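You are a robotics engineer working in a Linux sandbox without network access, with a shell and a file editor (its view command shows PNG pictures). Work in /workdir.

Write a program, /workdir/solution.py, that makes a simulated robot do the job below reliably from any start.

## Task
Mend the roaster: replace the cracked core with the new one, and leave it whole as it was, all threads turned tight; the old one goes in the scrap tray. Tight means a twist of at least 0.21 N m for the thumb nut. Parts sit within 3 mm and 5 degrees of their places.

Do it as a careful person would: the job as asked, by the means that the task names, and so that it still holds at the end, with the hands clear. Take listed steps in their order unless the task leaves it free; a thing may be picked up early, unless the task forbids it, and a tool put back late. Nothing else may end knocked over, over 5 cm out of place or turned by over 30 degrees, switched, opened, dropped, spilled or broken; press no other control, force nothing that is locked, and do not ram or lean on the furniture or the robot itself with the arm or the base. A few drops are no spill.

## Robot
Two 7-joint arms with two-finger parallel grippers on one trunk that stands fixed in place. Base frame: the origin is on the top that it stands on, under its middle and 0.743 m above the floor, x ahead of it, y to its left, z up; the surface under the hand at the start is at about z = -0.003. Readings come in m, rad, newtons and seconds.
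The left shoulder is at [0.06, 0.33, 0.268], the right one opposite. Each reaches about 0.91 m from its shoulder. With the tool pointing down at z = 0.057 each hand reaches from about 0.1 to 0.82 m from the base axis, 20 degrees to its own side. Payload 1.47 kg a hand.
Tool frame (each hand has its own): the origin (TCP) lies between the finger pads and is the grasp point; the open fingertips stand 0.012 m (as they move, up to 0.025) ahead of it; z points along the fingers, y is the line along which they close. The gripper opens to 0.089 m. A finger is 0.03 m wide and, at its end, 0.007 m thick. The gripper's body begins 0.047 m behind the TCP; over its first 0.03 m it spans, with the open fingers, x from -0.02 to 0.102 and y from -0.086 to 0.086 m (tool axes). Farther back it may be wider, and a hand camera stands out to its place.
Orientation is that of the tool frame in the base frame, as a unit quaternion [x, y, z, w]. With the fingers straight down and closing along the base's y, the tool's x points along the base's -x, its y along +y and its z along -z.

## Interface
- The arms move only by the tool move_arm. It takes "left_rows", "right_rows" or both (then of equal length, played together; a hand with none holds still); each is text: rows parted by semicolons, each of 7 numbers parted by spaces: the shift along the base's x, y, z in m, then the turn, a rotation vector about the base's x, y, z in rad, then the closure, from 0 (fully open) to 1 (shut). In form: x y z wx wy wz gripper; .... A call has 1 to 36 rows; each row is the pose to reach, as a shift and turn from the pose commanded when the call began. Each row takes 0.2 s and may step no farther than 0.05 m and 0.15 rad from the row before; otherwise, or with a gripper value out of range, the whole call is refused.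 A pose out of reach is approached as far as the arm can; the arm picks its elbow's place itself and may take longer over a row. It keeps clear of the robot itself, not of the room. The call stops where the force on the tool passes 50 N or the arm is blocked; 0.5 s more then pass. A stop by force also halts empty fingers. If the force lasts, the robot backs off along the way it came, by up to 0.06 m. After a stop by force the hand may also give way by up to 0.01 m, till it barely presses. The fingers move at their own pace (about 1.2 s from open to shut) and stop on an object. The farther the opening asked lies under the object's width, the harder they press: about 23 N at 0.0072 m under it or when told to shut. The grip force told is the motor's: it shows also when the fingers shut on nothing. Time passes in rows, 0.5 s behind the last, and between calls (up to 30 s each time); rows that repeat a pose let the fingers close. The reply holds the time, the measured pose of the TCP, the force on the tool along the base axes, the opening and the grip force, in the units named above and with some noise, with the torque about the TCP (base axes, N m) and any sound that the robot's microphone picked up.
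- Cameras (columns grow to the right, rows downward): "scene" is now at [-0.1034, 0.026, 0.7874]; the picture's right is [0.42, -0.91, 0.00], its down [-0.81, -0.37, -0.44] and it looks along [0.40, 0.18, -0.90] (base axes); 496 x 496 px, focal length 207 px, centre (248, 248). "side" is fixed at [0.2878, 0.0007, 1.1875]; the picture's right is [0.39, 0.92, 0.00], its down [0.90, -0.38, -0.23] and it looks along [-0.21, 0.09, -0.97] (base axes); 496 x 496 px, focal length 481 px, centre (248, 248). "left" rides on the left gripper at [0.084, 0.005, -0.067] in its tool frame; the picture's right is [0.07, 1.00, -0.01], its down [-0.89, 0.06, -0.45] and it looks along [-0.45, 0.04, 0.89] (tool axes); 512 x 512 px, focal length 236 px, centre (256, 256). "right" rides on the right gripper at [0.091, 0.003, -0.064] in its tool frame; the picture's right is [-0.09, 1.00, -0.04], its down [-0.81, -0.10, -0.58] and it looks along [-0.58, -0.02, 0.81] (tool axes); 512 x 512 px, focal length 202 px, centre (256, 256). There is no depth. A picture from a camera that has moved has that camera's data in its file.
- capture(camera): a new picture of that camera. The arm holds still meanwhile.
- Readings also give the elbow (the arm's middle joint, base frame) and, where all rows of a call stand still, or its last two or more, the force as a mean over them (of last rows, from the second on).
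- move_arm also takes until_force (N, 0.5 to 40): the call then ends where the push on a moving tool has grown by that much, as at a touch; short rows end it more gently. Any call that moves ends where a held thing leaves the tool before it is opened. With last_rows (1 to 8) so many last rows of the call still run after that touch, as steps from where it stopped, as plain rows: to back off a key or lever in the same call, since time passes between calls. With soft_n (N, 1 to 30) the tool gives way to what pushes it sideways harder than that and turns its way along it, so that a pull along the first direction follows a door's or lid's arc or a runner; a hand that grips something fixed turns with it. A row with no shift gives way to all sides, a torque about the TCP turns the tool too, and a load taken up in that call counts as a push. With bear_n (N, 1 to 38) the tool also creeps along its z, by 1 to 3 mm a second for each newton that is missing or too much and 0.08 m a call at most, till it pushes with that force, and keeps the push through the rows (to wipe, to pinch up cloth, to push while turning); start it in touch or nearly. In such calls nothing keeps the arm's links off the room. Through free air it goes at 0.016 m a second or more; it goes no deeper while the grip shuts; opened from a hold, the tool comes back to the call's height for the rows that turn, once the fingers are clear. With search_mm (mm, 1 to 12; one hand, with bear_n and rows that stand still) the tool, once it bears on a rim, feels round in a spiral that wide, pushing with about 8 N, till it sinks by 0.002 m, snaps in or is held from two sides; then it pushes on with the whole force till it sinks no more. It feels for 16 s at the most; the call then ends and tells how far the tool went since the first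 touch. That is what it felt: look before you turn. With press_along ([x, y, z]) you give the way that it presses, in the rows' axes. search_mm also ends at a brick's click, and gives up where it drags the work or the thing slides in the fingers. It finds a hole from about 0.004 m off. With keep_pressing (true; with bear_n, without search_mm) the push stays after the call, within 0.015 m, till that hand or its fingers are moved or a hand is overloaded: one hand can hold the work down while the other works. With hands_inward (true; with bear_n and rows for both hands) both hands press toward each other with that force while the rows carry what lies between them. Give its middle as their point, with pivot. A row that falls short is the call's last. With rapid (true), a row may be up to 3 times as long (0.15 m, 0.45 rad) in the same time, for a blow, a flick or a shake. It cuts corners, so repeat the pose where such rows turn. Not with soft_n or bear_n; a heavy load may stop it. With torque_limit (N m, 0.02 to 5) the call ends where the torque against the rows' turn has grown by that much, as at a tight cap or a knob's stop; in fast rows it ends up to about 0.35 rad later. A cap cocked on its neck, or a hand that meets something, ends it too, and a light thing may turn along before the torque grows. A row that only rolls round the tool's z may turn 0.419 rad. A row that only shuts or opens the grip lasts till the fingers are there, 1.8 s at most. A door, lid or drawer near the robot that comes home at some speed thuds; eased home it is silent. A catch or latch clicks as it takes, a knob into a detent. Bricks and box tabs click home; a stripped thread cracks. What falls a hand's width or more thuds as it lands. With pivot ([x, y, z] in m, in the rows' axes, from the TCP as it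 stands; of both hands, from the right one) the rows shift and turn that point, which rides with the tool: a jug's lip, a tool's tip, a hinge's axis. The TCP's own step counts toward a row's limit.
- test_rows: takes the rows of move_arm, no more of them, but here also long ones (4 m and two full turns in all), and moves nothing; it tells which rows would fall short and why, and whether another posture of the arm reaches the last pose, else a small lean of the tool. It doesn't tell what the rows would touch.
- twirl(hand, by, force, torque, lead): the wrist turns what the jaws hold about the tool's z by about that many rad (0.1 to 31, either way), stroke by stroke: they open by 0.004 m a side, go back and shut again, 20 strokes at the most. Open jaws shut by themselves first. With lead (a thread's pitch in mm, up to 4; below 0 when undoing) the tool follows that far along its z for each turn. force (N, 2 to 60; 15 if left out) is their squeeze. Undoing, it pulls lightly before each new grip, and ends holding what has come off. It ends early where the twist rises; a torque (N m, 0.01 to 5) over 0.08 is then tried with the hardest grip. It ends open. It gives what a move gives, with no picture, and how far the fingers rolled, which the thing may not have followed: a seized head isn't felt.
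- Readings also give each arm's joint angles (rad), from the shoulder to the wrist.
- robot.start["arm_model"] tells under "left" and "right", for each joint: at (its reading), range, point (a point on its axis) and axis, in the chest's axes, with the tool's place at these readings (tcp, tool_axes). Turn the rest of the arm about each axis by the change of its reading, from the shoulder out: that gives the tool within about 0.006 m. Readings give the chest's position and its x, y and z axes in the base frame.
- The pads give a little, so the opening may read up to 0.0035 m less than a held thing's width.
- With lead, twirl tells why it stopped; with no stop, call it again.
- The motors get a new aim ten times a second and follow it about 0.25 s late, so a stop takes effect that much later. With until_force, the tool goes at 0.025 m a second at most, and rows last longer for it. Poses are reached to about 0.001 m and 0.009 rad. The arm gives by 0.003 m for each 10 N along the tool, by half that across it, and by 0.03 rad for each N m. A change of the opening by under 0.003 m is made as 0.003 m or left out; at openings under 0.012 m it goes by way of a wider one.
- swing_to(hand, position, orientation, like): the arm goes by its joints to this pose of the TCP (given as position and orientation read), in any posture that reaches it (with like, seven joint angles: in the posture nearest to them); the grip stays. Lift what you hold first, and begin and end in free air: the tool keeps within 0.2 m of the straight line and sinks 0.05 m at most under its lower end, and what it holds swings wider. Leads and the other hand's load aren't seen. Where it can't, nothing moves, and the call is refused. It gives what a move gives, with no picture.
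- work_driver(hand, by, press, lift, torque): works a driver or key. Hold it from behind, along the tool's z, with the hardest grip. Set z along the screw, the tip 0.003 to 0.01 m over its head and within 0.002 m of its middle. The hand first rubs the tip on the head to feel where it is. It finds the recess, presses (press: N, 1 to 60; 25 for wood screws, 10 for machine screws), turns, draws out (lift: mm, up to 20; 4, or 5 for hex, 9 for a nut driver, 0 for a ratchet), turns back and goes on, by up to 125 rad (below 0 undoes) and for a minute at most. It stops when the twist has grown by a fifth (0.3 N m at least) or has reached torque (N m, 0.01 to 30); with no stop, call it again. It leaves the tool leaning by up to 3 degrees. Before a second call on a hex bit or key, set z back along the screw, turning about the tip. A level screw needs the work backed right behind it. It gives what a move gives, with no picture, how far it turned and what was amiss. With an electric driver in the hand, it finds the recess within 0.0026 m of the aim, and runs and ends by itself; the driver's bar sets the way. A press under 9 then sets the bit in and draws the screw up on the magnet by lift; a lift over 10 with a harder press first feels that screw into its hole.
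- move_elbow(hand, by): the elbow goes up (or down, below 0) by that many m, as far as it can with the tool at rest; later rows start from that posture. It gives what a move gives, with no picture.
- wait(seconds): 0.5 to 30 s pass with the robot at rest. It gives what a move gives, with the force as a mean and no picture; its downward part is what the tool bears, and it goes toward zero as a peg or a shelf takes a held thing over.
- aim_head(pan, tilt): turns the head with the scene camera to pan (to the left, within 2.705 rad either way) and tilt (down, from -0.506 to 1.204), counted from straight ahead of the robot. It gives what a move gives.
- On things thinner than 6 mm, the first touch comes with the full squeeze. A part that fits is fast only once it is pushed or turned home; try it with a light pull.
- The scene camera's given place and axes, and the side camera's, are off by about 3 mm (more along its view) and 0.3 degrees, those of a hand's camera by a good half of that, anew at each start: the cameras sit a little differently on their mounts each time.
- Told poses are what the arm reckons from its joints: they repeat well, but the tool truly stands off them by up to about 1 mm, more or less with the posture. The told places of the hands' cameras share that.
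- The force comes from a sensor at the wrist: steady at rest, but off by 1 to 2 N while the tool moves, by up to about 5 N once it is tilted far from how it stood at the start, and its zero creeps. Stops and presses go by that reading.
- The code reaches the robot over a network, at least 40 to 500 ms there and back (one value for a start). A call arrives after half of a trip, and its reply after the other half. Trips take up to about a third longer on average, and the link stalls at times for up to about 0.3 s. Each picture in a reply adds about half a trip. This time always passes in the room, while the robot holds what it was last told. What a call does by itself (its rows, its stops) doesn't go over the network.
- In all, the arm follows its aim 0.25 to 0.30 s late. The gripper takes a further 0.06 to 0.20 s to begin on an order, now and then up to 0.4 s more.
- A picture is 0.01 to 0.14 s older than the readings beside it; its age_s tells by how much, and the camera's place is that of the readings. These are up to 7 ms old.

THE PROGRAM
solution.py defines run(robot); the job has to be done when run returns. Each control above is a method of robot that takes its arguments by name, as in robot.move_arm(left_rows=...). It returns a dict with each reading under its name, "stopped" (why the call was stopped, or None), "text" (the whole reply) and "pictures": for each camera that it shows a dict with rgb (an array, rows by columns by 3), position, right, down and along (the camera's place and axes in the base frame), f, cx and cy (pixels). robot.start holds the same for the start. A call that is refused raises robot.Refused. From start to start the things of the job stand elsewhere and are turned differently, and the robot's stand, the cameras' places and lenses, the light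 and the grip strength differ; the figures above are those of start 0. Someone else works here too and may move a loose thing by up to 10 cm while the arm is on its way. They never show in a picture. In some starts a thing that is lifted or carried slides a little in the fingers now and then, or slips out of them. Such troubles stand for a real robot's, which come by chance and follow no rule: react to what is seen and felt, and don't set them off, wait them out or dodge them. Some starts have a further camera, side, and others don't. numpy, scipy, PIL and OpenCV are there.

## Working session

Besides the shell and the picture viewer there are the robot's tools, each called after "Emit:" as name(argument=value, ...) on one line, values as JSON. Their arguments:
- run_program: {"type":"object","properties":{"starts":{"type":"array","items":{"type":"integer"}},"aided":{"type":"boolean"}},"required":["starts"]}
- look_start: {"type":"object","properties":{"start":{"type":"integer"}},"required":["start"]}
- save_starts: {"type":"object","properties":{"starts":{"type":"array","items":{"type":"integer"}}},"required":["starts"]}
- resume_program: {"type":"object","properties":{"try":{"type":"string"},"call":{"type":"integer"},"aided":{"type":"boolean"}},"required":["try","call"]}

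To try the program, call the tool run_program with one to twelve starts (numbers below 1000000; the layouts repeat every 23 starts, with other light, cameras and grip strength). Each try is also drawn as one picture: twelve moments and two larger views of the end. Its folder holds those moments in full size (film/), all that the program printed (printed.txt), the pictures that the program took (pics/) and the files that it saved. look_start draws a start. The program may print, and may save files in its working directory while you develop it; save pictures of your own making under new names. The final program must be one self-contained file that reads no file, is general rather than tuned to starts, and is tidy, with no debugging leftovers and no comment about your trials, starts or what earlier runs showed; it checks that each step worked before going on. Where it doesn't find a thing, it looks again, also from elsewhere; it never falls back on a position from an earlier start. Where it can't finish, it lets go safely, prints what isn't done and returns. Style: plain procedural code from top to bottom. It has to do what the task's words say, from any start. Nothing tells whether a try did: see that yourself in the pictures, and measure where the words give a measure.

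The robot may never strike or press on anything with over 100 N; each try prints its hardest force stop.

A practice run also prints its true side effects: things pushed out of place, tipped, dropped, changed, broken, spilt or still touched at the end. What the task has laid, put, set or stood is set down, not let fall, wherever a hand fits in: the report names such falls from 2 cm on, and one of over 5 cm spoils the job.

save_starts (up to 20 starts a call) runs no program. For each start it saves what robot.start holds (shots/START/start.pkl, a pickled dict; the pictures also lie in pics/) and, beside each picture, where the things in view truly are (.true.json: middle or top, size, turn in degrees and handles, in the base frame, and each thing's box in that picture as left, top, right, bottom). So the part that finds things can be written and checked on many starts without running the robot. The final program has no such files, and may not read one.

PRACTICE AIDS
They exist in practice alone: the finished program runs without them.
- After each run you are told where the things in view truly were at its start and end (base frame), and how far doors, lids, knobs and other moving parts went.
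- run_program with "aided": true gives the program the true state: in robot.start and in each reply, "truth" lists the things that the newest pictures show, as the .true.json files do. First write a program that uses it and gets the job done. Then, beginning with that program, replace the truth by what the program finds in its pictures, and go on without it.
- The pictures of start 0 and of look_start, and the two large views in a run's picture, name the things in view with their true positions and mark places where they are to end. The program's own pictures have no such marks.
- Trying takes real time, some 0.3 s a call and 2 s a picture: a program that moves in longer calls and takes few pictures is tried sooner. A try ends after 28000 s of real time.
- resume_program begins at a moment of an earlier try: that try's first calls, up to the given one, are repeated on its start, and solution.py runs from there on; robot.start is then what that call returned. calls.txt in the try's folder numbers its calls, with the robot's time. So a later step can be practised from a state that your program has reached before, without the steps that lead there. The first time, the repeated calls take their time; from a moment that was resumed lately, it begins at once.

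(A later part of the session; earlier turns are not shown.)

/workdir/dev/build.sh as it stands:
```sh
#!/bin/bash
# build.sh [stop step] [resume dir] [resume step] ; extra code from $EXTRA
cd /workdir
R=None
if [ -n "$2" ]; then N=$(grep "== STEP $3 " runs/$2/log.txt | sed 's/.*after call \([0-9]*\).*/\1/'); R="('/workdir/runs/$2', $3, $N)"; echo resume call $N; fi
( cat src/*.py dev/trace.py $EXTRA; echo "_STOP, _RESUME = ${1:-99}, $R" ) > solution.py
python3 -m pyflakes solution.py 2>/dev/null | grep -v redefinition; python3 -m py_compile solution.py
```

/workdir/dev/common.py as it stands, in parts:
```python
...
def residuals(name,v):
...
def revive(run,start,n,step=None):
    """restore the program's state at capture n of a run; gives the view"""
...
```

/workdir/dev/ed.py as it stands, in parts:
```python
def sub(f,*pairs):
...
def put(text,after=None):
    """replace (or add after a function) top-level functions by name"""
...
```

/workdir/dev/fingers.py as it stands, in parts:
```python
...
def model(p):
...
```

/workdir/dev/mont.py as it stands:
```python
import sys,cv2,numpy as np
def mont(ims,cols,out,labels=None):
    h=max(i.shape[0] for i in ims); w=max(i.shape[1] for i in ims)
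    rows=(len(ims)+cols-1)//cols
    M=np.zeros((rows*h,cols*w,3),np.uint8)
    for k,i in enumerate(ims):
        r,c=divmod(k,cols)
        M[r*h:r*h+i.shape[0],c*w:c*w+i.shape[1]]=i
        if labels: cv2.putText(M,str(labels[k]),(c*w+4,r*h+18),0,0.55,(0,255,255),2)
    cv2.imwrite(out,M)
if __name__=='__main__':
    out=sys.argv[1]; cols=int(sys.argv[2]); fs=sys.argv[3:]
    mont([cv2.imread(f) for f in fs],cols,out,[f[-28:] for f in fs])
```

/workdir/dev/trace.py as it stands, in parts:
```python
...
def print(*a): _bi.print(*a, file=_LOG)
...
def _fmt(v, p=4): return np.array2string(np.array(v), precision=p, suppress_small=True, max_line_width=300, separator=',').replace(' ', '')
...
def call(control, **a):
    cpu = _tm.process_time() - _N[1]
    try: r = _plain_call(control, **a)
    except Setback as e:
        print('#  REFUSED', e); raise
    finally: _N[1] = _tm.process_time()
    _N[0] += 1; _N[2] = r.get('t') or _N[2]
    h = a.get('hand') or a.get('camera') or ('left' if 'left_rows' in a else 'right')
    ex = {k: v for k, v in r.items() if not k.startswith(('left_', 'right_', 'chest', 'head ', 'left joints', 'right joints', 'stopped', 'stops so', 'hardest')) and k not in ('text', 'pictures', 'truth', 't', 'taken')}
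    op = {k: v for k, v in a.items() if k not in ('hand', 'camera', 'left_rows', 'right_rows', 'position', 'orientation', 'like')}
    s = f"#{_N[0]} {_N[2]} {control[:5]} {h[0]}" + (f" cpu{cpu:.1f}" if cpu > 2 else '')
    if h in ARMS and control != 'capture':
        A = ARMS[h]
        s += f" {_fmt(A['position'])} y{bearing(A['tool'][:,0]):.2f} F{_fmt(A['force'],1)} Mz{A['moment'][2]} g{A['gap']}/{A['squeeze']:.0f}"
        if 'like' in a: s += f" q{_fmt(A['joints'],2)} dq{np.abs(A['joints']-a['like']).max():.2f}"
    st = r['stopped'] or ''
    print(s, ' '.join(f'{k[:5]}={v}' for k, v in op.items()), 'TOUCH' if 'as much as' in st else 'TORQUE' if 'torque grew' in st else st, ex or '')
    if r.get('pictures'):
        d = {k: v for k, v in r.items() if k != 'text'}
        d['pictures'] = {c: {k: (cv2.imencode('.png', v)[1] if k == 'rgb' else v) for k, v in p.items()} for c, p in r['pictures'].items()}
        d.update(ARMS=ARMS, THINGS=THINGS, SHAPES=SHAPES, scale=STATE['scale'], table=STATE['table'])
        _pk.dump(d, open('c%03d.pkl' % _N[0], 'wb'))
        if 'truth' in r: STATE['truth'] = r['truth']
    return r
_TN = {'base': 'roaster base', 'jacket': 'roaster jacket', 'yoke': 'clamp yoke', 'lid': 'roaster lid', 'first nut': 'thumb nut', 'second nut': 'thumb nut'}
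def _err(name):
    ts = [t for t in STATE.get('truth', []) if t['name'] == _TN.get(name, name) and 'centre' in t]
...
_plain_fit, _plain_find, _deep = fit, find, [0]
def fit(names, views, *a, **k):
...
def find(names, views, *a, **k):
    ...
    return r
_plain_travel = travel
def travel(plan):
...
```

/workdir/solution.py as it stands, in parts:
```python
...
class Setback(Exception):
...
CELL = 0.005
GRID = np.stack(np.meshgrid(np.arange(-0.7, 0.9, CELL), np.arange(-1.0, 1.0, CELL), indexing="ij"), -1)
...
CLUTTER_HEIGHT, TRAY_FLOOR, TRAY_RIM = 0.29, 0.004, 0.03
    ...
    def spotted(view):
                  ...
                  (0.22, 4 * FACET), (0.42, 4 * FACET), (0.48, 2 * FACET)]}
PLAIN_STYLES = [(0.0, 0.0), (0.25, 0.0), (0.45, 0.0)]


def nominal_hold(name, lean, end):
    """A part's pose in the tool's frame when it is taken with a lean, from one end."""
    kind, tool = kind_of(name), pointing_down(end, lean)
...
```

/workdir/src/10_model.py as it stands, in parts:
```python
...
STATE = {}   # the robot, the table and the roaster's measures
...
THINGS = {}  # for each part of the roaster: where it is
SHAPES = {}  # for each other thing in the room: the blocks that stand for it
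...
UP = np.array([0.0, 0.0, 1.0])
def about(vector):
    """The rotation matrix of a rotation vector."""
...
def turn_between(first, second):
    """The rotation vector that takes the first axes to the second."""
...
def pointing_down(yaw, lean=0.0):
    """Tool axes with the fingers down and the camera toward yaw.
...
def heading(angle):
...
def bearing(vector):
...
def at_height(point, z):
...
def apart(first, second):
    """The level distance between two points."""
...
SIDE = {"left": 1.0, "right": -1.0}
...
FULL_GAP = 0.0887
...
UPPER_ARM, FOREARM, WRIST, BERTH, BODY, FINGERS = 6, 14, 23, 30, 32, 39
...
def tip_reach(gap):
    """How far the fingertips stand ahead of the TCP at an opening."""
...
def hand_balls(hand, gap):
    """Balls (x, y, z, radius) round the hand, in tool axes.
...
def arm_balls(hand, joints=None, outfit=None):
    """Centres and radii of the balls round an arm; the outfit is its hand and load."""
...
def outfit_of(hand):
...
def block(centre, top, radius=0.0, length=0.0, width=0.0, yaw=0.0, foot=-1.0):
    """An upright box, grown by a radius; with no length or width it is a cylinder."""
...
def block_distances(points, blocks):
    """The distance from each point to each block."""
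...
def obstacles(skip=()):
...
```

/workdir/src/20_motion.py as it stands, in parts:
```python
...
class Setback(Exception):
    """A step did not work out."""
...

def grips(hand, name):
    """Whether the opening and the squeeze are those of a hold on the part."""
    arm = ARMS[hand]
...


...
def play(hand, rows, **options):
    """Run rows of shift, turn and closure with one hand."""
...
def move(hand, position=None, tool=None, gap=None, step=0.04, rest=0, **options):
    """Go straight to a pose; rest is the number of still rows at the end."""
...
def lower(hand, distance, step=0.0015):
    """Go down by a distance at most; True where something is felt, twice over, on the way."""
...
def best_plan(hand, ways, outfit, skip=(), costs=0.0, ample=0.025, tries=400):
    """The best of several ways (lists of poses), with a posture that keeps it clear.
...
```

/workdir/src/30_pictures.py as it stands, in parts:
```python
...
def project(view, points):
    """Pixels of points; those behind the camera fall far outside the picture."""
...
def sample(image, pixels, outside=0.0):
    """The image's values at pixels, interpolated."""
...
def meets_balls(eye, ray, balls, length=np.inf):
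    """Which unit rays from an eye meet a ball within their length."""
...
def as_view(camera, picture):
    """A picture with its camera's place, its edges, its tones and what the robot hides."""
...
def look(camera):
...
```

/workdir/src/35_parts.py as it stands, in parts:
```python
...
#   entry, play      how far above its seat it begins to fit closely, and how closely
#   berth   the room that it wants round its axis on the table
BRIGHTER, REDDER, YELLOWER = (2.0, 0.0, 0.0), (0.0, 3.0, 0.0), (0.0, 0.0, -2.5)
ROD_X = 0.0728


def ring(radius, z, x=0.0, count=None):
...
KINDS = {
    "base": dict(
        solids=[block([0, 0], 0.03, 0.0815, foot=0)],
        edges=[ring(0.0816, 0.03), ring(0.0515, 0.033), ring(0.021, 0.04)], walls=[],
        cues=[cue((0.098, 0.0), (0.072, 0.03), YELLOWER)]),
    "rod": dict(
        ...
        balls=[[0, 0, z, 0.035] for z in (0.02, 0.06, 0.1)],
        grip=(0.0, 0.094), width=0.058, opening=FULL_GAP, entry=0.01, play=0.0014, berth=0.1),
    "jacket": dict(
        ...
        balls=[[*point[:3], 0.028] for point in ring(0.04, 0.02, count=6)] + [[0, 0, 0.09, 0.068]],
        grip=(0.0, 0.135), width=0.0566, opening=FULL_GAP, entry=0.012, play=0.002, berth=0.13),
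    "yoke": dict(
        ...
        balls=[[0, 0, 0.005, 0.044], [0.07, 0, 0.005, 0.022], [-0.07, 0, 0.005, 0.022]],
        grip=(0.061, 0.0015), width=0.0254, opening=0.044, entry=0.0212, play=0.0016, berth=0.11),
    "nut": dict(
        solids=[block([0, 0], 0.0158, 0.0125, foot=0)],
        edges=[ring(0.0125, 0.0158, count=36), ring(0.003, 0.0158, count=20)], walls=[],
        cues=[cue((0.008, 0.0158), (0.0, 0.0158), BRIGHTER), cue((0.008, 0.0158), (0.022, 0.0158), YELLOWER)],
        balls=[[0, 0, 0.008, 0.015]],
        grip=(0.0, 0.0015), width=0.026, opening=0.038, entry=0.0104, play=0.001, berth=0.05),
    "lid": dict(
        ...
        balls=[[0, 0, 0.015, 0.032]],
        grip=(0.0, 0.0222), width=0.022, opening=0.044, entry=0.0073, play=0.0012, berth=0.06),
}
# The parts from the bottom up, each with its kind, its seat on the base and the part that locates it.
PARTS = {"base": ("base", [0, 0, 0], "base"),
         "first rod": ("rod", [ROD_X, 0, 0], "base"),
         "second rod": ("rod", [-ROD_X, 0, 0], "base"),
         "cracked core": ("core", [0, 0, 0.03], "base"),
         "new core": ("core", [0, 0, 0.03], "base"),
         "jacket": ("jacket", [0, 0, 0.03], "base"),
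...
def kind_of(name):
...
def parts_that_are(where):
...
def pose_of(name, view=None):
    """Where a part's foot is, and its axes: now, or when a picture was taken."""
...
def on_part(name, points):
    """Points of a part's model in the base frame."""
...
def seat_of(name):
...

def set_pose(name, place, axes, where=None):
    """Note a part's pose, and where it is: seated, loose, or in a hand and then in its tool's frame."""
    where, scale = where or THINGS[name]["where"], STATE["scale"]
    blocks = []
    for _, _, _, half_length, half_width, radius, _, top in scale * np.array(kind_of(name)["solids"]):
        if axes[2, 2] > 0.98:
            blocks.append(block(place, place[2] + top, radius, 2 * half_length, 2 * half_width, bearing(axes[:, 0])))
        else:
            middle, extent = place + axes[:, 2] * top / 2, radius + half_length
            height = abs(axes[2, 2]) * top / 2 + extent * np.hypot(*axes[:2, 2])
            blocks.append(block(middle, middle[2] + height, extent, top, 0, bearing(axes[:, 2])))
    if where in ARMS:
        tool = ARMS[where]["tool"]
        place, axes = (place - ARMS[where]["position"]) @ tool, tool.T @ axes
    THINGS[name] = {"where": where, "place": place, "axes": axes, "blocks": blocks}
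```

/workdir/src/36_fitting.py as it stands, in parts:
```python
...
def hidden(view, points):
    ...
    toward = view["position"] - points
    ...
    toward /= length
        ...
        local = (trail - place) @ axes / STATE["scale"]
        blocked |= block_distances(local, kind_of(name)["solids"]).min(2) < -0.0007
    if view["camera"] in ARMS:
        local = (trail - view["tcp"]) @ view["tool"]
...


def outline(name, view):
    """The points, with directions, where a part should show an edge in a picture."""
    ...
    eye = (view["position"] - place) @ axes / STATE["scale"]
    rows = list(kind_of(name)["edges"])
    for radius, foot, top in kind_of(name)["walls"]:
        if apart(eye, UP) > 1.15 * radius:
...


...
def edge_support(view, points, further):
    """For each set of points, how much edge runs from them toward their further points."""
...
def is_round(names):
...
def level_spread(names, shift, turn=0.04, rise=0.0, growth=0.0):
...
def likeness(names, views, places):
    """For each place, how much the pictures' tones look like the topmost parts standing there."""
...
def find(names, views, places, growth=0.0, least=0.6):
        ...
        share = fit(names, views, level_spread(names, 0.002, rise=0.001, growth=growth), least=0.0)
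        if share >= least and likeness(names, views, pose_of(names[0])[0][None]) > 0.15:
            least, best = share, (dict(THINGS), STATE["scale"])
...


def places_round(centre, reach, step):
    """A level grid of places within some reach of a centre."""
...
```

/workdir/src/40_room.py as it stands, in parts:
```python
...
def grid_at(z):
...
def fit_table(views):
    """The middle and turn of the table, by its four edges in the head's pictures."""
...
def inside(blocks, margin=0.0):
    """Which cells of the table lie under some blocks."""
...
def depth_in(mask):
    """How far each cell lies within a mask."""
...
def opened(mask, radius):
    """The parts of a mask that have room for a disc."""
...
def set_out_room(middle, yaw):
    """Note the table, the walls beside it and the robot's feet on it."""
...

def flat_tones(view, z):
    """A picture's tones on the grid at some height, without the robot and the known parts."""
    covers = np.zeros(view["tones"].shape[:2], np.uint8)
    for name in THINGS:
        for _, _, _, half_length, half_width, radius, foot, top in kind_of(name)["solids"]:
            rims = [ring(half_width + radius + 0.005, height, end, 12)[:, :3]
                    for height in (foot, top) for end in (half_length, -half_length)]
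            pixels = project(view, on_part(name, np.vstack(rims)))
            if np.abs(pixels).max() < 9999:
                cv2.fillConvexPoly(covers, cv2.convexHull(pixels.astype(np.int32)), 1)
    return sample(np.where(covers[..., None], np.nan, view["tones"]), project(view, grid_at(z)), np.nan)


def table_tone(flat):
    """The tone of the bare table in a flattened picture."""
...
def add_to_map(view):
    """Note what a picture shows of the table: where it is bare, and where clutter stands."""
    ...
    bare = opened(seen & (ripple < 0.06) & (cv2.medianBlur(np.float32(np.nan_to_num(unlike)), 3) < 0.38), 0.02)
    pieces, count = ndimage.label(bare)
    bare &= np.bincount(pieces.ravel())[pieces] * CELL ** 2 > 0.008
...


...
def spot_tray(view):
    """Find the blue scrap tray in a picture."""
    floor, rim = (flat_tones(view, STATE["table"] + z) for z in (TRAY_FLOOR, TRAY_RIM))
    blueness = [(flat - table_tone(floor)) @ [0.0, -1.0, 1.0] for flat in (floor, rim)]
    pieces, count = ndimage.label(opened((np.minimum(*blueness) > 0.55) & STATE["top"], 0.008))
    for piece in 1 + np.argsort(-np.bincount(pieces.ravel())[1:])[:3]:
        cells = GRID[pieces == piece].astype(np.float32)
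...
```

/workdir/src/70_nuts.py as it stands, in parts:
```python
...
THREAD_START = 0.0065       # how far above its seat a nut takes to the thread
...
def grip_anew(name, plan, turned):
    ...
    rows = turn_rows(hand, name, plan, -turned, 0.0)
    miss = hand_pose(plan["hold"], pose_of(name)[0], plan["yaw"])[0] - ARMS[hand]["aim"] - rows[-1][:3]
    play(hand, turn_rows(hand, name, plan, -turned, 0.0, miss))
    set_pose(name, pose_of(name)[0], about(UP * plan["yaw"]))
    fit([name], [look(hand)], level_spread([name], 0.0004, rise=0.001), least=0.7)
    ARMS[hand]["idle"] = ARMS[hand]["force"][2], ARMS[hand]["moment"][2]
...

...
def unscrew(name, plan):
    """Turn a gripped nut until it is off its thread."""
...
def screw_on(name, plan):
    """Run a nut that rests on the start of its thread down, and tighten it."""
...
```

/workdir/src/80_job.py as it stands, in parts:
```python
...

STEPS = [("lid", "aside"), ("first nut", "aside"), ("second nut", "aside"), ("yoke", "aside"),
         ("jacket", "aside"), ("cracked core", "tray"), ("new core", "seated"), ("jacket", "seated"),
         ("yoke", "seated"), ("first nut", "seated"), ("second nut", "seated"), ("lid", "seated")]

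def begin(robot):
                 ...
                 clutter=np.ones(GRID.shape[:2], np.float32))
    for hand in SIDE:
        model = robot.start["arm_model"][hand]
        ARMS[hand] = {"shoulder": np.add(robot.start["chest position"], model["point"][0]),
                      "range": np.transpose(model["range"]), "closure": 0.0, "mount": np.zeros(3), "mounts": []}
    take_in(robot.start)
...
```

```bash
cd /workdir && cat > /tmp/e.py <<'E'
exec(open('/workdir/dev/ed.py').read())
sub('35','''#   berth   the room that it wants round its axis on the table
''','''#   berth   the room that it wants round its axis on the table
#   bore    the radius of the hole that one can see through
#   fallen  its tilt when it has fallen over, and the height of its foot's middle then
#   rescue  where it is taken then: how far from its foot, how wide it is there, how deep
''',
'''entry=0.01, play=0.0014, berth=0.1),''','''entry=0.01, play=0.0014, berth=0.1,
        fallen=(np.pi / 2, 0.0294), rescue=(0.098, 0.058, 0.012)),''',
'''entry=0.012, play=0.002, berth=0.13),''','''entry=0.012, play=0.002, berth=0.13,
        fallen=(np.pi / 2, 0.059), rescue=(0.149, 0.0566, 0.008)),''',
'''entry=0.0212, play=0.0016, berth=0.11),''','''entry=0.0212, play=0.0016, berth=0.11,
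        bore=0.032),''',
'''entry=0.0104, play=0.001, berth=0.05),''','''entry=0.0104, play=0.001, berth=0.05,
        fallen=(np.pi / 2, 0.0128), rescue=(0.008, 0.026, 0.002)),''',
'''entry=0.0073, play=0.0012, berth=0.06),''','''entry=0.0073, play=0.0012, berth=0.06,
        fallen=(2.27, 0.03), rescue=(0.005, 0.0618, 0.01)),''',
'''ring(0.003, 0.0158, count=20)], walls=[],''','''ring(0.003, 0.0158, count=20), ring(0.0127, 0.0005)],
        walls=[(0.0129, 0.002, 0.014)],''')
put('''
def tilt_of(name):
    return np.arccos(np.clip(pose_of(name)[1][2, 2], -1, 1))


def hull_of(name, margin=0.0):
    """Points all round a part's model."""
    return np.vstack([ring(half_width + radius + margin, height, end, 12)[:, :3]
                      for *_, half_length, half_width, radius, foot, top in kind_of(name)["solids"]
                      for height in (foot, top) for end in (half_length, -half_length)])
''','on_part')
put('''
def set_pose(name, place, axes, where=None):
    """Note a part's pose, and where it is: seated, loose, or in one of the hands."""
    where, scale = where or THINGS[name]["where"], STATE["scale"]
    if axes[2, 2] > 0.995:
        yaw = bearing(axes[:, 0])
        blocks = [block(place, place[2] + top, radius, 2 * half_length, 2 * half_width, yaw)
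                  for *_, half_length, half_width, radius, _, top
                  in scale * np.array(kind_of(name)["solids"])]
    else:
        hull = place + scale * hull_of(name) @ axes.T
        middle, size, turn = cv2.minAreaRect(hull[:, :2].astype(np.float32))
        blocks = [block(middle, hull[:, 2].max(), 0.0, *size, np.radians(turn))]
    if where in ARMS:
        tool = ARMS[where]["tool"]
        place, axes = (place - ARMS[where]["position"]) @ tool, tool.T @ axes
    THINGS[name] = {"where": where, "place": place, "axes": axes, "blocks": blocks}


def lose(name):
    """Note that a part is no longer where it was."""
    STATE["last seen"][name] = pose_of(name)[0]
    del THINGS[name]
''')
sub('36','''        blocked |= block_distances(local, kind_of(name)["solids"]).min(2) < -0.0007
''','''        solid = block_distances(local, kind_of(name)["solids"]).min(2) < -0.0007
        blocked |= solid & (apart(local.T, UP).T > kind_of(name).get("bore", -1) + 0.0007)
''')
put('''
def free_spread(name, shift, turn):
    return [shift, shift, shift, turn, turn, 0 if is_round([name]) else turn, 0]


def shown(name, views):
    """The largest share of a part's edges that one of the pictures should show."""
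    return max(len(outline(name, view)) for view in views) / len(np.vstack(kind_of(name)["edges"]))
''','level_spread')
sub('36','''        if share >= least and likeness(names, views, pose_of(names[0])[0][None]) > 0.15:''','''        if (share >= least and max(shown(name, views) for name in names) > 0.35
                and likeness(names, views, pose_of(names[0])[0][None]) > 0.15):''')
put('''
def fallen_support(name, views, places, axes):
    """For each place, how much the pictures' edges look like a round part lying there."""
    kind, scale, support = kind_of(name), STATE["scale"], 0.0
    rows = np.vstack(kind["edges"])[::5]
    for view in views:
        points = places[:, None] + scale * rows[:, :3] @ axes.T
        support = support + edge_support(view, points, points + 1e-3 * rows[:, 3:] @ axes.T)
        side = np.cross(axes[:, 2], view["position"] - places)[:, None]
        side /= np.linalg.norm(side, axis=2, keepdims=True)
        for radius, foot, top in kind["walls"]:
            for way in (1, -1):
                wall = way * radius * side + np.outer(np.linspace(foot, top, 8), axes[:, 2])
                points = places[:, None] + scale * wall
                support = support + edge_support(view, points, points + 1e-3 * axes[:, 2])
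    return support


def find_fallen(name, views, places, least=0.62):
    """Look for a part that lies on its side, or aslant, at any of some places."""
    kind, scale, best = kind_of(name), STATE["scale"], None
    tilt, height = kind.get("fallen", (0.0, 0.005))
    turns = about(np.outer(np.radians(np.arange(0, 360, 6)), UP)) @ about([0.0, -tilt, 0.0])
    feet = scale * (UP * height - kind["solids"][0][-1] / 2 * turns[:, :, 2] * [1, 1, 0])
    scores = np.array([fallen_support(name, views, places + foot, axes)
                       for foot, axes in zip(feet, turns)])
    for _ in range(10):
        turn, spot = np.unravel_index(scores.argmax(), scores.shape)
        alike = turns[:, :, 1] @ turns[turn, :, 1] > 0.9
        scores[np.ix_(alike, apart(places.T, places[spot]) < 0.4 * kind["width"])] = -np.inf
        set_pose(name, places[spot] + feet[turn], turns[turn], "loose")
        for shift in (0.003, 0.0015):
            spread = free_spread(name, shift, 30 * shift)
            share = fit([name], views, spread, pose_of(name)[1], middle_of(name), least=0.0)
        if share >= least and shown(name, views) > 0.3:
            least, best = share, THINGS[name]
        del THINGS[name]
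    if best:
        THINGS[name] = best
    return best is not None
''','find')
put('''
def middle_of(name):
    return on_part(name, UP * kind_of(name)["solids"][0][-1] / 2)
''','on_part')
put('''
def flat_tones(view, z):
    """A picture's tones on the grid at some height, without the robot and the known parts."""
    covers = np.zeros(view["tones"].shape[:2], np.uint8)
    for name in THINGS:
        pixels = project(view, on_part(name, hull_of(name, 0.005)))
        if np.abs(pixels).max() < 9999:
            cv2.fillConvexPoly(covers, cv2.convexHull(pixels.astype(np.int32)), 1)
    image = np.where(covers[..., None], np.nan, view["tones"])
    return sample(image, project(view, grid_at(z)), np.nan)
''')
sub('40','''    blueness = [(flat - table_tone(floor)) @ [0.0, -1.0, 1.0] for flat in (floor, rim)]
    pieces, count = ndimage.label(opened((np.minimum(*blueness) > 0.55) & STATE["top"], 0.008))
''','''    table = table_tone(floor)
    blueness = np.minimum(*((flat - 0.35 * table) @ [0.0, -1.0, 1.0] for flat in (floor, rim)))
    blue = (blueness > 0.24) & (floor[..., 0] > table[0] - 1.5) & STATE["top"]
    pieces = ndimage.label(opened(blue, 0.008))[0]
''','pieces, count = ndimage.label(bare)','pieces = ndimage.label(bare)[0]')
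put('''
def grips(hand):
    """Whether the opening and the squeeze are those of a hold on what the hand went for."""
    arm = ARMS[hand]
    return arm["squeeze"] > 8 and abs(arm["gap"] - arm["width"]) < 0.006
''')
sub('20','grips(hand, name)','grips(hand)')
sub('70','grips(hand, name)','grips(hand)','about(UP * plan["yaw"])','plan["axes"]','plan["yaw"]','plan["axes"]')
E
python3 /tmp/e.py
cat > src/50_looking.py <<'E'


# ----------------------------------------------------------- looking about

YAWS = np.linspace(-np.pi, np.pi, 16, endpoint=False)


def view_plan(target, height):
    """A plan that passes an empty hand's camera over a place."""
    columns = np.vstack([np.c_[centres[0], radii + 0.03][:UPPER_ARM]
                         for centres, radii in map(arm_balls, ARMS)])
    ways, costs = [], []
    for tool in map(pointing_down, YAWS):
        for back in (-0.05, 0.03):
            middle = at_height(target, height) + back * tool[:, 0]
            ways.append([(middle + way * 0.05 * tool[:, 1], tool) for way in (1, -1)])
            eye = middle + tool @ ARMS["left"]["eye"]
            sight = (target - eye) / np.linalg.norm(target - eye)
            costs.append(0.03 * meets_balls(eye, sight, columns))
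    costs = costs + STATE["dice"].uniform(0, 0.004, len(ways))
    plans = [best_plan(hand, ways, outfit_of(hand), costs=costs + len(parts_that_are(hand)), tries=200)
             for hand in ARMS]
    return max(filter(None, plans), key=lambda plan: plan["score"], default=None)


def look_over(target, height):
    """Two pictures side by side from over a place; none where no hand gets there."""
    for extra in (0.0, 0.05, 0.1):
        plan = view_plan(target, height + extra)
        if plan:
            travel(plan)
            first = look(plan["hand"])
            move(plan["hand"], *plan["way"][1])
            return [first, look(plan["hand"])]
    return []


def seek(what, spotted, wanted):
    """Look at the most wanted places of the table in turn, until pictures show the thing."""
    wanted = np.float32(wanted * STATE["top"] * np.where(STATE["clutter"] > 0, 1.0, 0.03))
    for _ in range(10):
        cell = cv2.GaussianBlur(wanted, (0, 0), 12).argmax()
        target = grid_at(STATE["table"]).reshape(-1, 3)[cell]
        views = look_over(target, 0.27)
        if views and spotted(views):
            return
        wanted *= 1 - 0.9 * np.exp(-(apart(GRID.T, target).T / 0.2) ** 4)
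    raise Setback(f"the {what} is nowhere to be seen")


def nearness(place):
    return np.exp(-apart(GRID.T, place).T / 0.1)


def on_map(cells, places):
    """A map's values at some places."""
    return sample(cells, (places[:, 1::-1] - GRID[0, 0, ::-1]) / CELL)


def vacant(name, places):
    """Those of some places on the table where no other part is known to stand."""
    others = [b for other in set(THINGS) - {name} for b in THINGS[other]["blocks"]]
    return places[(on_map(STATE["top"], places) > 0) & (block_distances(places, others).min(1) > 0.008)]


def take_stock(views):
    """Map what pictures show; True once the tray and the new core are both known."""
    for view in views:
        if "tray" not in STATE:
            spot_tray(view)
        if "new core" not in THINGS:
            places = vacant("new core", grid_at(STATE["table"])[STATE["top"]][::2])
            find(["new core"], [view], places)
        add_to_map(view)
    return "tray" in STATE and "new core" in THINGS


def measure_roaster():
    """Take the roaster's size and the table's height from two pictures side by side."""
    whole = parts_that_are("seated")
    for height in (0.27, 0.3, 0.33):
        views = look_over(on_part("base", UP * 0.17), height)
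        if views and (fit(whole, views, level_spread(whole, 0.004, 0.02, 0.003, 0.01), least=0.6) >= 0.6
                      or find(whole, views[1:], places_round(pose_of("base")[0], 0.13, 0.004))):
            if fit(whole, views, level_spread(whole, 0.001, 0.01, 0.003, 0.015), least=0.65) >= 0.65:
                STATE["table"] = SHAPES["table"][0][-1] = pose_of("base")[0][2]
                return views
    raise Setback("the roaster cannot be made out from near by")


def survey(robot):
    """Find the table, the roaster, the new core and the tray."""
    for hand in ARMS:
        as_view(hand, robot.start["pictures"][hand])
    views = [as_view("scene", robot.start["pictures"]["scene"])]
    outside = [name for name in PARTS if "core" not in name]
    for pan in (0.0, 0.9, -0.9, 2.2, -2.2):
        call("aim_head", pan=pan, tilt=1.2)
        views.append(look("scene"))
        if find(outside, views[-2:], places_round(UP * STATE["table"], 0.7, 0.008), growth=0.04):
            break
    else:
        raise Setback("the roaster is nowhere to be seen")
    set_out_room(*fit_table(views))
    take_stock(views)
    if not take_stock(measure_roaster() + [look("scene")]):
        near = np.exp(-(apart(GRID.T, 0.1 * STATE["back"]).T / 0.6) ** 2)
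        seek("new core" if "tray" in STATE else "scrap tray", take_stock, (1.05 - STATE["seen"]) * near)


def recheck_roaster(views):
    """Correct the roaster's pose; True where it has stayed put."""
    seated, before = parts_that_are("seated"), pose_of("base")[0]
    if fit(seated, views, level_spread(seated, 0.0015, 0.012, 0.001), least=0.55) >= 0.55:
        return True
    places = places_round(before, 0.13, 0.004)
    if not find(seated, views[-1:], places):
        seek("roaster", lambda others: find(seated, others, places), nearness(before))
    return False


def recheck_part(name, views):
    """Correct the pose of a part that stands somewhere; True where it has stayed put."""
    if THINGS[name]["where"] == "seated":
        if not recheck_roaster(views):
            return False
        spread = level_spread([name], 0.0007, 0.01)
    else:
        spread = level_spread([name], 0.003, 0.04, 0.001)
    before, axes = pose_of(name)
    if tilt_of(name) > 0.02:
        spread = free_spread(name, 0.002, 0.04)
    if fit([name], views, spread, axes, middle_of(name), least=0.58) < 0.58:
        places = places_round(at_height(before, STATE["table"]), 0.15, 0.003)
        lose(name)
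        find([name], views[-1:], vacant(name, places))
        return False
    return apart(before, pose_of(name)[0]) < 0.012


def recheck_neighbours(spot, view):
    """Follow up the loose parts round a spot; True where none is seen to have been moved."""
    for name in parts_that_are("loose"):
        before = pose_of(name)[0]
        if (apart(before, spot) < 0.25 and shown(name, [view]) > 0.5
                and fit([name], [view], level_spread([name], 0.002), least=2.0) < 0.45
                and find([name], [view], vacant(name, places_round(before, 0.12, 0.003)))
                and apart(before, pose_of(name)[0]) > 0.015):
            return False
    return True


def recheck_hold(name, view):
    """Correct how a part sits in the fingers; False where the picture does not tell."""
    arm, turn = ARMS[view["camera"]], 0.0 if is_round([name]) else 0.008
    tool, pads = arm["tool"], arm["position"] + 0.018 * arm["tool"][:, 2]
    pitch = 0.004 if PARTS[name][0] in ("nut", "lid") else 0.03
    place, axes = pose_of(name)
    best = fit([name], [view], [0.0004, 0.0003, 0.002, 0.004, pitch, turn, 0], tool, pads)
    if best > 0.66:
        return True
    best, kept = best + 0.05, THINGS[name]
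    for swing in about(np.outer([0.0, 0.2, -0.2, 0.4, -0.4, 0.6, -0.6], tool[:, 1])):
        set_pose(name, pads + swing @ (place - pads), swing @ axes)
        for reach in (1.0, 0.3):
            spread = reach * np.array([0.003, 0.0005, 0.005, 0.01, 0.09, turn, 0])
            share = fit([name], [view], spread, tool, pads, least=0.0)
        if share > max(best, 0.55):
            best, kept = share, THINGS[name]
    THINGS[name] = kept
    return best > 0.55


def resting_places(name, views):
    """The places under a hand, on the table or on other things, where a part may have landed."""
    middle = at_height(np.mean([view["tcp"] for view in views], axis=0), STATE["table"])
    places = places_round(middle, 0.25, 0.003)
    places = places[block_distances(places, SHAPES["table"])[:, 0] < 0.001]
    blocks = np.array([b for other in THINGS if "rod" not in other for b in THINGS[other]["blocks"]])
    under = block_distances(places - UP * 0.4, blocks) < 0
    places[:, 2] = np.where(under, blocks[:, -1], STATE["table"]).max(1)
    places[block_distances(places, SHAPES["tray"])[:, 0] < 0, 2] += TRAY_FLOOR
    flats = [flat_tones(view, STATE["table"] + 0.4 * kind_of(name)["width"]) for view in views]
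    plain = np.any([np.linalg.norm((flat - table_tone(flat)) * [0.3, 2.0, 1.0], axis=2) < 0.2
                    for flat in flats], axis=0)
    likely = ~plain & (STATE["clutter"] > -0.02) & inside(SHAPES["table"], -0.3)
    return places[on_map(likely, places) > 0]


def spot_part(name, views):
    """Look for a lost part: over its seat, standing elsewhere, or fallen over."""
    seat, entry = seat_of(name), kind_of(name)["entry"] + 0.005
    places = resting_places(name, views)
    over_seat = seat + np.outer(np.linspace(0, entry, 6), UP)
    if not (find([name], views, np.vstack([over_seat, places]), least=0.65)
            or find_fallen(name, views, np.vstack([over_seat, places]))):
        return False
    fit([name], views, level_spread([name], 0.001, 0.02, 0.003))
    (place, axes), where = pose_of(name), "loose"
    if tilt_of(name) < 0.12:
        axes = about(UP * bearing(axes[:, 0]))
        if apart(place, seat) < 0.006 and place[2] < seat[2] + entry:
            where = "seated"
    elif is_round([name]):
        axes = about(UP * bearing(-axes[:, 2])) @ about([0.0, -tilt_of(name), 0.0])
    set_pose(name, place, axes, where)
    return True
E
cat > src/60_handling.py <<'E'


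# ---------------------------------------------------------------- handling

FACET = np.pi / 6
# The ways to take a part, best first: the hand's lean and, on a thread, its stroke.
NUT_STYLES = [(0.0, 10 * FACET), (0.0, 8 * FACET), (0.0, 6 * FACET), (0.0, 4 * FACET),
              (0.22, 4 * FACET), (0.42, 4 * FACET), (0.48, 2 * FACET)]
PLAIN_STYLES = [(0.0, 0.0), (0.25, 0.0), (0.45, 0.0)]


def has_fallen_over(name):
    return THINGS[name]["where"] == "loose" and is_round([name]) and tilt_of(name) > 0.6


def nominal_hold(name, lean, end):
    """A part's pose in the tool's frame when it is taken with a lean, from one end."""
    kind, tool = kind_of(name), pointing_down(end, lean)
    if has_fallen_over(name):
        above, width, depth = STATE["scale"] * np.array(kind["rescue"])
        return UP * (tip_reach(width) - depth) - UP * above @ tool, tool.T
    aside, above = STATE["scale"] * np.array(kind["grip"])
    tips = np.array([0.02 * lean, 0.0, tip_reach(STATE["scale"] * kind["width"])])
    spot = UP * (above + (0.015 - tips[0]) * np.sin(lean)) - aside * heading(end)
    return tips - spot @ tool, tool.T


def jaws_for(name):
    """How wide a part is where it is taken, and how wide the fingers come."""
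    kind = kind_of(name)
    if THINGS[name]["where"] in ARMS:
        width = ARMS[THINGS[name]["where"]]["width"]
    else:
        width = STATE["scale"] * (kind["rescue"][1] if has_fallen_over(name) else kind["width"])
    return width, kind["opening"] if width < kind["opening"] else FULL_GAP


def hold_of(name):
    return THINGS[name]["place"], THINGS[name]["axes"]


def hold_on_edge(name, lean):
    """A hold that stands a slanting part on its lowest point, with the hand at a lean."""
    (place, axes), tool = hold_of(name), pointing_down(0.0, lean)
    hull = place + STATE["scale"] * hull_of(name) @ axes.T
    return hull[(hull @ tool[2]).argmin()], tool.T


def hand_pose(hold, place, axes):
    """The tool's pose that has a held part at a place."""
    tool = axes @ hold[1].T
    return place - tool @ hold[0], tool


def parking_spots(name, hands):
    """Some bare places for a part within reach of the hands, each with its drawback."""
    berth = kind_of(name)["berth"]
    room = np.minimum(depth_in(STATE["bare"]) + 0.015, STATE["clutter"])
    room = np.minimum(room, block_distances(grid_at(-0.4), obstacles(("table", name))).min(2))
    score = np.minimum(room - berth, 0.0) * 4 + np.minimum(room - berth, 0.03)
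    score -= 0.1 * np.abs(apart(GRID.T, pose_of("base")[0]).T - 0.15 - berth)
    for hand in ARMS:
        reach = apart(GRID.T, ARMS[hand]["shoulder"]).T
        score -= np.maximum(0.18 - reach, 0) + (hand in hands) * np.maximum(np.abs(reach - 0.43) - 0.18, 0)
    score[room < 0.75 * berth] = -np.inf
    spots = []
    while len(spots) < 6 and score.max() > -np.inf:
        cell = np.unravel_index(score.argmax(), score.shape)
        spots.append((at_height(GRID[cell], STATE["table"]), -0.3 * score[cell]))
        score[apart(GRID.T, GRID[cell]).T < 0.07] = -np.inf
    return spots


def choices_at(hand, name, where):
    """The poses open to a part at a place, with their drawbacks; and what the fingers may touch."""
    turns = about(np.outer(YAWS, UP))
    if where == "seated":
        spots, skip = [(seat_of(name), 0.0)], parts_that_are("seated")
        if name == "yoke":
            turns = [pose_of(name if name in skip else "base")[1]]
        elif "core" in name:
            clear_of_rods = np.add.outer([0, np.pi], [-0.8, -0.5, -0.25, 0.25, 0.5, 0.8])
            turns = about(np.outer(clear_of_rods, UP)) @ pose_of("base")[1]
    elif where == "loose":
        spots, skip = [(pose_of(name)[0], 0.0)], ["table", name]
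        if apart(middle_of(name), pose_of("base")[0]) < 0.09:
            skip += [other for other in parts_that_are("seated") if "rod" not in other]
        if not is_round([name]) or tilt_of(name) > 0.1:
            turns = [pose_of(name)[1]]
    elif where == "tray":
        spots, skip = [(STATE["tray"], 0.0)], ["table", "tray"]
    else:
        spots = parking_spots(name, [hand] if where == "aside" else list(ARMS))
        turns, skip = turns[::2], ["table", name]
    return [(spot, axes, cost) for spot, cost in spots for axes in turns
            if 0.12 < apart(spot, ARMS[hand]["shoulder"]) < 0.8], skip


def plan_at(hand, name, hold, where, stroke=0.0):
    """A plan to take a part where it is, or to put it: seated, in the tray, aside or midway."""
    (choices, skip), rise = choices_at(hand, name, where), 0.09
    if where == "seated":
        rise = max(0.06, on_part("base", UP * 0.205)[2] - seat_of(name)[2])
    turns = about(np.outer(np.linspace(0, stroke, 5 if stroke and where == "seated" else 1), UP))
    ways = [[hand_pose(hold, spot + UP * rise, axes)]
            + [hand_pose(hold, spot, turn @ axes) for turn in turns] for spot, axes, _ in choices]
    costs = np.array([choice[2] for choice in choices])
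    plan = ways and best_plan(hand, ways, hand_balls(hand, jaws_for(name)[1]), skip, costs)
    if not plan:
        return None
    spot, axes, _ = choices[plan["index"]]
    return {**plan, "hold": hold, "spot": spot, "axes": axes, "rise": rise, "stroke": stroke,
            "where": where}


def plans_at(name, where, way=1):
    """For the best style that serves at a place, the plans of each hand, best first."""
    styles = NUT_STYLES if "nut" in name and where == "seated" else PLAIN_STYLES
    if has_fallen_over(name):
        styles = [(max(tilt_of(name) - slant, 0.0), 0.0) for slant in (1.1, 0.85, 0.6, 0.3, 0.0)]
    for lean, stroke in styles:
        plans = [plan_at(hand, name, nominal_hold(name, lean, end), where, way * stroke)
                 for hand in ARMS for end in ([0.0] if is_round([name]) else [0.0, np.pi])]
        if any(plans):
            return sorted(filter(None, plans), key=lambda plan: -plan["score"])
    raise Setback(f"no hand can get at the {name}")


def choose_grip(name, goal):
    """A plan to take a part so that it can go to its goal, or else midway between the arms."""
    here = THINGS[name]["where"]
    if tilt_of(name) > 0.1:
        return plans_at(name, here)[0], "midway"
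    if goal == "seated":
        for ending in plans_at(name, goal, -1):
            plan = plan_at(ending["hand"], name, ending["hold"], here, -ending["stroke"])
            if plan:
                return plan, goal
        return plans_at(name, here)[0], "midway"
    plans = plans_at(name, here)
    for plan in plans:
        if plan_at(plan["hand"], name, plan["hold"], goal):
            return plan, goal
    return plans[0], "midway"


def reach_for(name, plan):
    """Put the open fingers round a part; False where it has turned out to be elsewhere."""
    hand, kind, views = plan["hand"], kind_of(name), []
    ARMS[hand]["width"], opening = jaws_for(name)
    if abs(ARMS[hand]["gap"] - opening) > 0.003:
        move(hand, gap=opening)
    travel(plan)
    over = STATE["scale"] * (kind["solids"][-1][-1] - kind["grip"][1]) + 0.014
    over += 0.025 * has_fallen_over(name)
    for _ in range(2):
        views.append(look(hand))
        if not recheck_part(name, views):
            return False
        place, axes = pose_of(name)
        if is_round([name]):
            axes = about(np.cross(plan["axes"][:, 2], axes[:, 2])) @ plan["axes"]
            set_pose(name, place, axes)
        if np.linalg.norm(turn_between(plan["axes"], axes)) > 0.2:
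            return False
        move(hand, *hand_pose(plan["hold"], place + UP * over, axes))
    depth = hand_pose(plan["hold"], place, axes)[0][2]
    if lower(hand, ARMS[hand]["position"][2] - depth, 0.004):
        if ARMS[hand]["position"][2] > depth + 0.004:
            raise Setback(f"the fingers met something above the {name}")
        rise(hand, 0.001)
    return True


def pick(name, goal):
    """Take a part up, if it is still where it was seen, and note where the hand can bring it."""
    plan, errand = choose_grip(name, goal)
    hand = plan["hand"]
    if not reach_for(name, plan):
        return
    move(hand, gap=0.0)
    if not grips(hand):
        raise Setback(f"the fingers did not close on the {name}")
    gently = kind_of(name)["entry"] + 0.004 if plan["where"] == "seated" else 0.006
    if plan["where"] == "seated" and plan["stroke"]:
        unscrew(name, plan)
    set_pose(name, *pose_of(name), hand)
    THINGS[name]["place"][1] = 0.0
    ARMS[hand].update(errand=errand, stroke=-plan["stroke"], hold=plan["hold"])
    start = ARMS[hand]["aim"]
    if rise(hand, gently, 0.003, until_force=9.0)["stopped"]:
        move(hand, start, step=0.003, until_force=12.0)
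        let_go(name, plan["where"])
        raise Setback(f"the {name} is caught")
    rise(hand, plan["rise"] - gently)


def let_go(name, where):
    hand, opening = THINGS[name]["where"], jaws_for(name)[1]
    set_pose(name, *pose_of(name), where)
    move(hand, gap=opening)
    rise(hand, 0.065)


def set_down(name, plan):
    """Stand a held part on the table or in the tray; True where it is then seen there."""
    hand, spot = plan["hand"], plan["spot"]
    view = look(hand)
    if not recheck_neighbours(spot, view):
        return False
    if plan["where"] == "tray":
        if not spot_tray(view):
            seek("scrap tray", lambda views: any(map(spot_tray, views)), nearness(spot))
            return False
        if apart(STATE["tray"], spot) > 0.02:
            return False
    known = recheck_hold(name, view)
    hold = plan["hold"] if "on edge" in plan else hold_of(name)
    if np.linalg.norm(turn_between(hold[1], plan["hold"][1])) > 0.1:
        return False
    position, tool = hand_pose(hold, spot, plan["axes"])
    move(hand, at_height(position, ARMS[hand]["aim"][2]), tool)
    touched = (lower(hand, ARMS[hand]["position"][2] - position[2] - 0.005, 0.005)
               or lower(hand, 0.012 if known else 0.04))
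    if not touched or ARMS[hand]["position"][2] > position[2] + 0.02:
        STATE["bare"] &= apart(GRID.T, spot).T > 0.04
        raise Setback(f"the {name} did not come down where it should")
    set_pose(name, at_height(pose_of(name)[0], spot[2]), plan["axes"])
    let_go(name, "loose")
    return recheck_part(name, [look(hand)])


def insert(name, plan, proud):
    """Line a held part up with its seat and lower it in, feeling round where it rests on a rim."""
    hand, kind = plan["hand"], kind_of(name)
    views, entry = [], STATE["scale"] * kind["entry"]

    def line_up(offset=0.0):
        place = at_height(seat_of(name) + offset, pose_of(name)[0][2])
        axes = plan["axes"] if is_round([name]) else pose_of("base")[1]
        move(hand, *hand_pose(hold_of(name), place, axes))

    def height():
        return pose_of(name)[0][2] - seat_of(name)[2]

    def check_hold():
        views.append(look(hand))
        if not (recheck_hold(name, views[-1]) and holds_well(name)):
            raise Setback(f"the {name} has slid in the fingers")

    for next_height in (entry + 0.022, entry + 0.004):
        check_hold()
        if not recheck_roaster(views):
            withdraw(hand)
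            return False
        support = [PARTS[name][2]]
        fit(support, views, level_spread(support, 0.0007, 0.01), least=0.6)
        line_up()
        if lower(hand, height() - next_height, 0.005):
            raise Setback(f"the {name} met something above its seat")
    for x, y in FEELING_ROUND:
        line_up(plan["axes"] @ [x, y, 0] * kind["play"])
        touched = lower(hand, height() + 0.004)
        if touched and height() >= proud:
            check_hold()
        if touched and height() < proud:
            return True
        rise(hand, 0.003)
    raise Setback(f"the {name} does not go into its seat")


def holds_well(name):
    """Whether a part still sits in the fingers much as it was taken."""
    (place, axes), taken = hold_of(name), ARMS[THINGS[name]["where"]]["hold"]
    if "nut" in name and abs(place[0] - taken[0][0]) > 0.0015:
        return False
    return np.linalg.norm(turn_between(axes, taken[1])) < 0.1


def sits_right(name, views):
    """Whether pictures show a part down in its seat."""
    rest = [other for other in parts_that_are("seated") if other != name]
    fit(rest, views, level_spread(rest, 0.001, 0.01, 0.001))
    if fit([name], views, level_spread([name], 0.0015, 0.01, 0.002)) < 0.55:
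        lose(name)
        return False
    return np.linalg.norm(pose_of(name)[0] - seat_of(name)) < 0.003


def refit(name, plan):
    """Put a held part in its seat, and see that it is there."""
    hand = plan["hand"]
    if not insert(name, plan, THREAD_START + 0.0015 if plan["stroke"] else 0.002):
        return False
    place, axes = pose_of(name)
    set_pose(name, place, about(UP * bearing(axes[:, 0])))
    if plan["stroke"]:
        screw_on(name, plan)
        set_pose(name, *pose_of(name), hand)
    let_go(name, "seated")
    if not sits_right(name, [look(hand)]):
        raise Setback(f"the {name} does not sit right")
    return True


def deliver(name, goal):
    """Take a held part where its hand can bring it; True where it is then at its goal."""
    hand = THINGS[name]["where"]
    arm = ARMS[hand]
    plan = (plan_at(hand, name, hold_of(name), arm["errand"], arm["stroke"])
            or plan_at(hand, name, hold_of(name), "midway"))
    for lean in (0.55, 0.3, 0.0):
        if plan is None:
            plan = plan_at(hand, name, hold_on_edge(name, lean), "midway")
            plan = plan and {**plan, "on edge": True}
    if plan is None:
        raise Setback(f"there is no place to put the {name}")
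    travel(plan)
    done = refit(name, plan) if plan["where"] == "seated" else set_down(name, plan)
    return done and goal in (plan["where"], "aside")


def withdraw(hand):
    """Bring a hand up clear of everything, open unless it carries a part."""
    arm = ARMS[hand]
    for _ in range(8):
        for name in parts_that_are(hand):
            if not grips(hand):
                lose(name)
        try:
            if not parts_that_are(hand) and arm["closure"] > 0.9:
                move(hand, gap=arm["gap"] + 0.014)
            centres, radii = arm_balls(hand)
            if (block_distances(centres[0], obstacles(["walls"])).min(1) - radii)[BODY:].min() > 0.015:
                return
            rise(hand, 0.03, 0.005, until_force=9.0)
        except Setback as setback:
            print(f"While drawing back, {setback}.")


def bring(name, goal):
    """Get a part aside, into the tray or into its seat, whatever befalls it on the way."""
    setbacks = 0
    for _ in range(24):
        try:
            if name not in THINGS:
                seek(name, lambda views: spot_part(name, views), nearness(STATE["last seen"][name]))
            elif THINGS[name]["where"] not in ARMS:
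                pick(name, goal)
            elif deliver(name, goal):
                return
        except Setback as setback:
            print(f"Setback: {setback}.")
            setbacks += 4 if "nowhere" in str(setback) else 1
            for hand, arm in ARMS.items():
                withdraw(hand)
                if arm["errand"] == "seated":
                    arm["errand"] = "midway"
            if setbacks >= 8:
                break
    raise Setback(f"the {name} could not be brought to its place")
E
python3 - <<'E'
exec(open('/workdir/dev/ed.py').read())
sub('60','PLAIN_STYLES = [(0.0, 0.0), (0.25, 0.0), (0.45, 0.0)]\n','''PLAIN_STYLES = [(0.0, 0.0), (0.25, 0.0), (0.45, 0.0)]
# Where a part is tried round its seat, in units of its play.
FEELING_ROUND = [(0, 0), (1, 0), (-1, 0), (0.5, 0.9), (-0.5, -0.9), (-0.5, 0.9), (0.5, -0.9),
                 (2, 0), (-2, 0)]
''')
sub('80','''STEPS = [("lid", "aside"), ("first nut", "aside"), ("second nut", "aside"), ("yoke", "aside"),''','''STEPS = [("first nut", "aside"), ("second nut", "aside"), ("lid", "aside"), ("yoke", "aside"),''',
'''("first nut", "seated"), ("second nut", "seated"), ("lid", "seated")]''','''("lid", "seated"), ("first nut", "seated"), ("second nut", "seated")]''',
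'"closure": 0.0, "mount"','"closure": 0.0, "errand": None, "mount"',
'''    for hand in SIDE:''','''    STATE["last seen"] = {}
    for hand in SIDE:''')
sub('/workdir/dev/trace.py',"""    st = r['stopped'] or ''""","""    if 'truth' in r: STATE['truth'] = r['truth']
    if h in ARMS and control != 'capture':
        for n in parts_that_are(h): s += ' ' + _err(n).replace(' tilt ', 't')
    st = r['stopped'] or ''""",
"_plain_travel = travel","""_plain_ff = find_fallen
def find_fallen(name, *a, **k):
    _deep[0] += 1
    try: r = _plain_ff(name, *a, **k)
    finally: _deep[0] -= 1
    print(f"   fallen {name} {r}", _fmt(pose_of(name)[0]) if r else '', _err(name))
    return r
_plain_lose = lose
def lose(name):
    print('== LOST', name, _fmt(pose_of(name)[0], 3), [(t['centre'], t['tilt']) for t in STATE.get('truth', []) if t['name'] == _TN.get(name, name) and 'centre' in t]); _plain_lose(name)
_plain_travel = travel""")
E
dev/build.sh
```

```text
(no output)
```

```bash
cd /workdir && cat > dev/t_nutres.py <<'E'
exec(open('/workdir/dev/common.py').read())
import warnings; warnings.simplefilter('ignore')
R=[];sh=[]
for s in (0,2,3,7,13,17):
    L=open(f'runs/018_start{s}/log.txt').read().split('\n'); ns=[]
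    for i,l in enumerate(L):
        if l.startswith('#') and 'captu' in l: n=int(l[1:].split()[0])
        if l.startswith('   fit first nut'): ns.append((n,l.split()[3],l.split()[4],l.split()[6]))
    for n,w,old,err in ns[:3]+ns[-2:]:
        v=revive(18,s,n); name='first nut'
        share=fit([name],[v],level_spread([name],0.001,rise=0.001)); R.append(residuals(name,v)[:,0])
        t=min([t for t in v['truth'] if t['name']=='thumb nut' and 'centre' in t],key=lambda t:apart(t['centre'],pose_of(name)[0]))
        sh.append([float(old),share,*np.abs(eval(err[3:])),*np.abs(pose_of(name)[0]-at_height(t['centre'],t['foot_top_z'][0]))*1000])
print(np.nanmedian(R,0),np.nanstd(R,0)); print(np.mean(sh,0),np.min(sh,0)[:2])
E
python3 dev/t_nutres.py
```

```text
[-0.028  -0.021  -0.0254  0.0413] [0.0688 0.136  0.771  0.3788]
[0.8627 0.6955 0.4567 0.55   0.5933 0.4018 0.5364 0.6061] [0.71   0.5625]
```

```bash
cd /workdir && python3 - <<'E'
exec(open('/workdir/dev/ed.py').read())
sub('35','''ring(0.003, 0.0158, count=20), ring(0.0127, 0.0005)],
        walls=[(0.0129, 0.002, 0.014)],''','''ring(0.003, 0.0158, count=20)], walls=[],''',
''',
        fallen=(np.pi / 2, 0.0294), rescue=(0.098, 0.058, 0.012)),''','),',
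''',
        fallen=(np.pi / 2, 0.059), rescue=(0.149, 0.0566, 0.008)),''','),',
''',
        fallen=(np.pi / 2, 0.0128), rescue=(0.008, 0.026, 0.002)),''','),',
''',
        fallen=(2.27, 0.03), rescue=(0.005, 0.0618, 0.01)),''','),',
'''#   fallen  its tilt when it has fallen over, and the height of its foot's middle then
#   rescue  where it is taken then: how far from its foot, how wide it is there, how deep
''','',
'''# The parts from the bottom up''','''# A round part that has fallen over shows other edges and walls, and it has:
#   rest    its tilt, and the height of the middle of its foot
#   rescue  where it is taken: how far from its foot, how wide it is there, and how deep
FALLEN = {
    "core": dict(
        edges=[ring(radius, z) for radius in (0.0291, 0.0228) for z in (0.0, 0.123)],
        walls=[(0.0294, 0.003, 0.058), (0.0294, 0.065, 0.12)],
        rest=(np.pi / 2, 0.0294), rescue=(0.098, 0.058, 0.012)),
    "jacket": dict(
        edges=KINDS["jacket"]["edges"],
        walls=[(0.059, 0.005, 0.06), (0.059, 0.067, 0.122), (0.0284, 0.135, 0.158)],
        rest=(np.pi / 2, 0.059), rescue=(0.149, 0.0566, 0.008)),
    "nut": dict(
        edges=[ring(radius, z) for radius in (0.0125, 0.003) for z in (0.0, 0.0158)],
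        walls=[(0.0129, 0.002, 0.014)],
        rest=(np.pi / 2, 0.0128), rescue=(0.008, 0.026, 0.002)),
    "lid": dict(
        edges=[ring(0.0309, 0.0), ring(0.0309, 0.01)], walls=[],
        rest=(2.27, 0.03), rescue=(0.005, 0.0618, 0.01)),
}
# The parts from the bottom up''')
put('''
def fallen_kind_of(name):
    return {"rest": (0.0, 0.005), **kind_of(name), **FALLEN.get(PARTS[name][0], {})}
''','kind_of')
sub('36','''    rows = list(kind_of(name)["edges"])
    for radius, foot, top in kind_of(name)["walls"]:''','''    kind = fallen_kind_of(name) if tilt_of(name) > 0.8 else kind_of(name)
    rows = list(kind["edges"])
    for radius, foot, top in kind["walls"]:''',
'kind, scale, support = kind_of(name)','kind, scale, support = fallen_kind_of(name)','kind, scale, best = kind_of(name)','kind, scale, best = fallen_kind_of(name)','kind.get("fallen", (0.0, 0.005))','kind["rest"]')
sub('60','np.array(kind["rescue"])','np.array(fallen_kind_of(name)["rescue"])','''    kind = kind_of(name)
    if THINGS[name]["where"] in ARMS:
        width''','''    kind = fallen_kind_of(name)
    if THINGS[name]["where"] in ARMS:
        width''')
E
dev/build.sh
```

```text
(no output)
```

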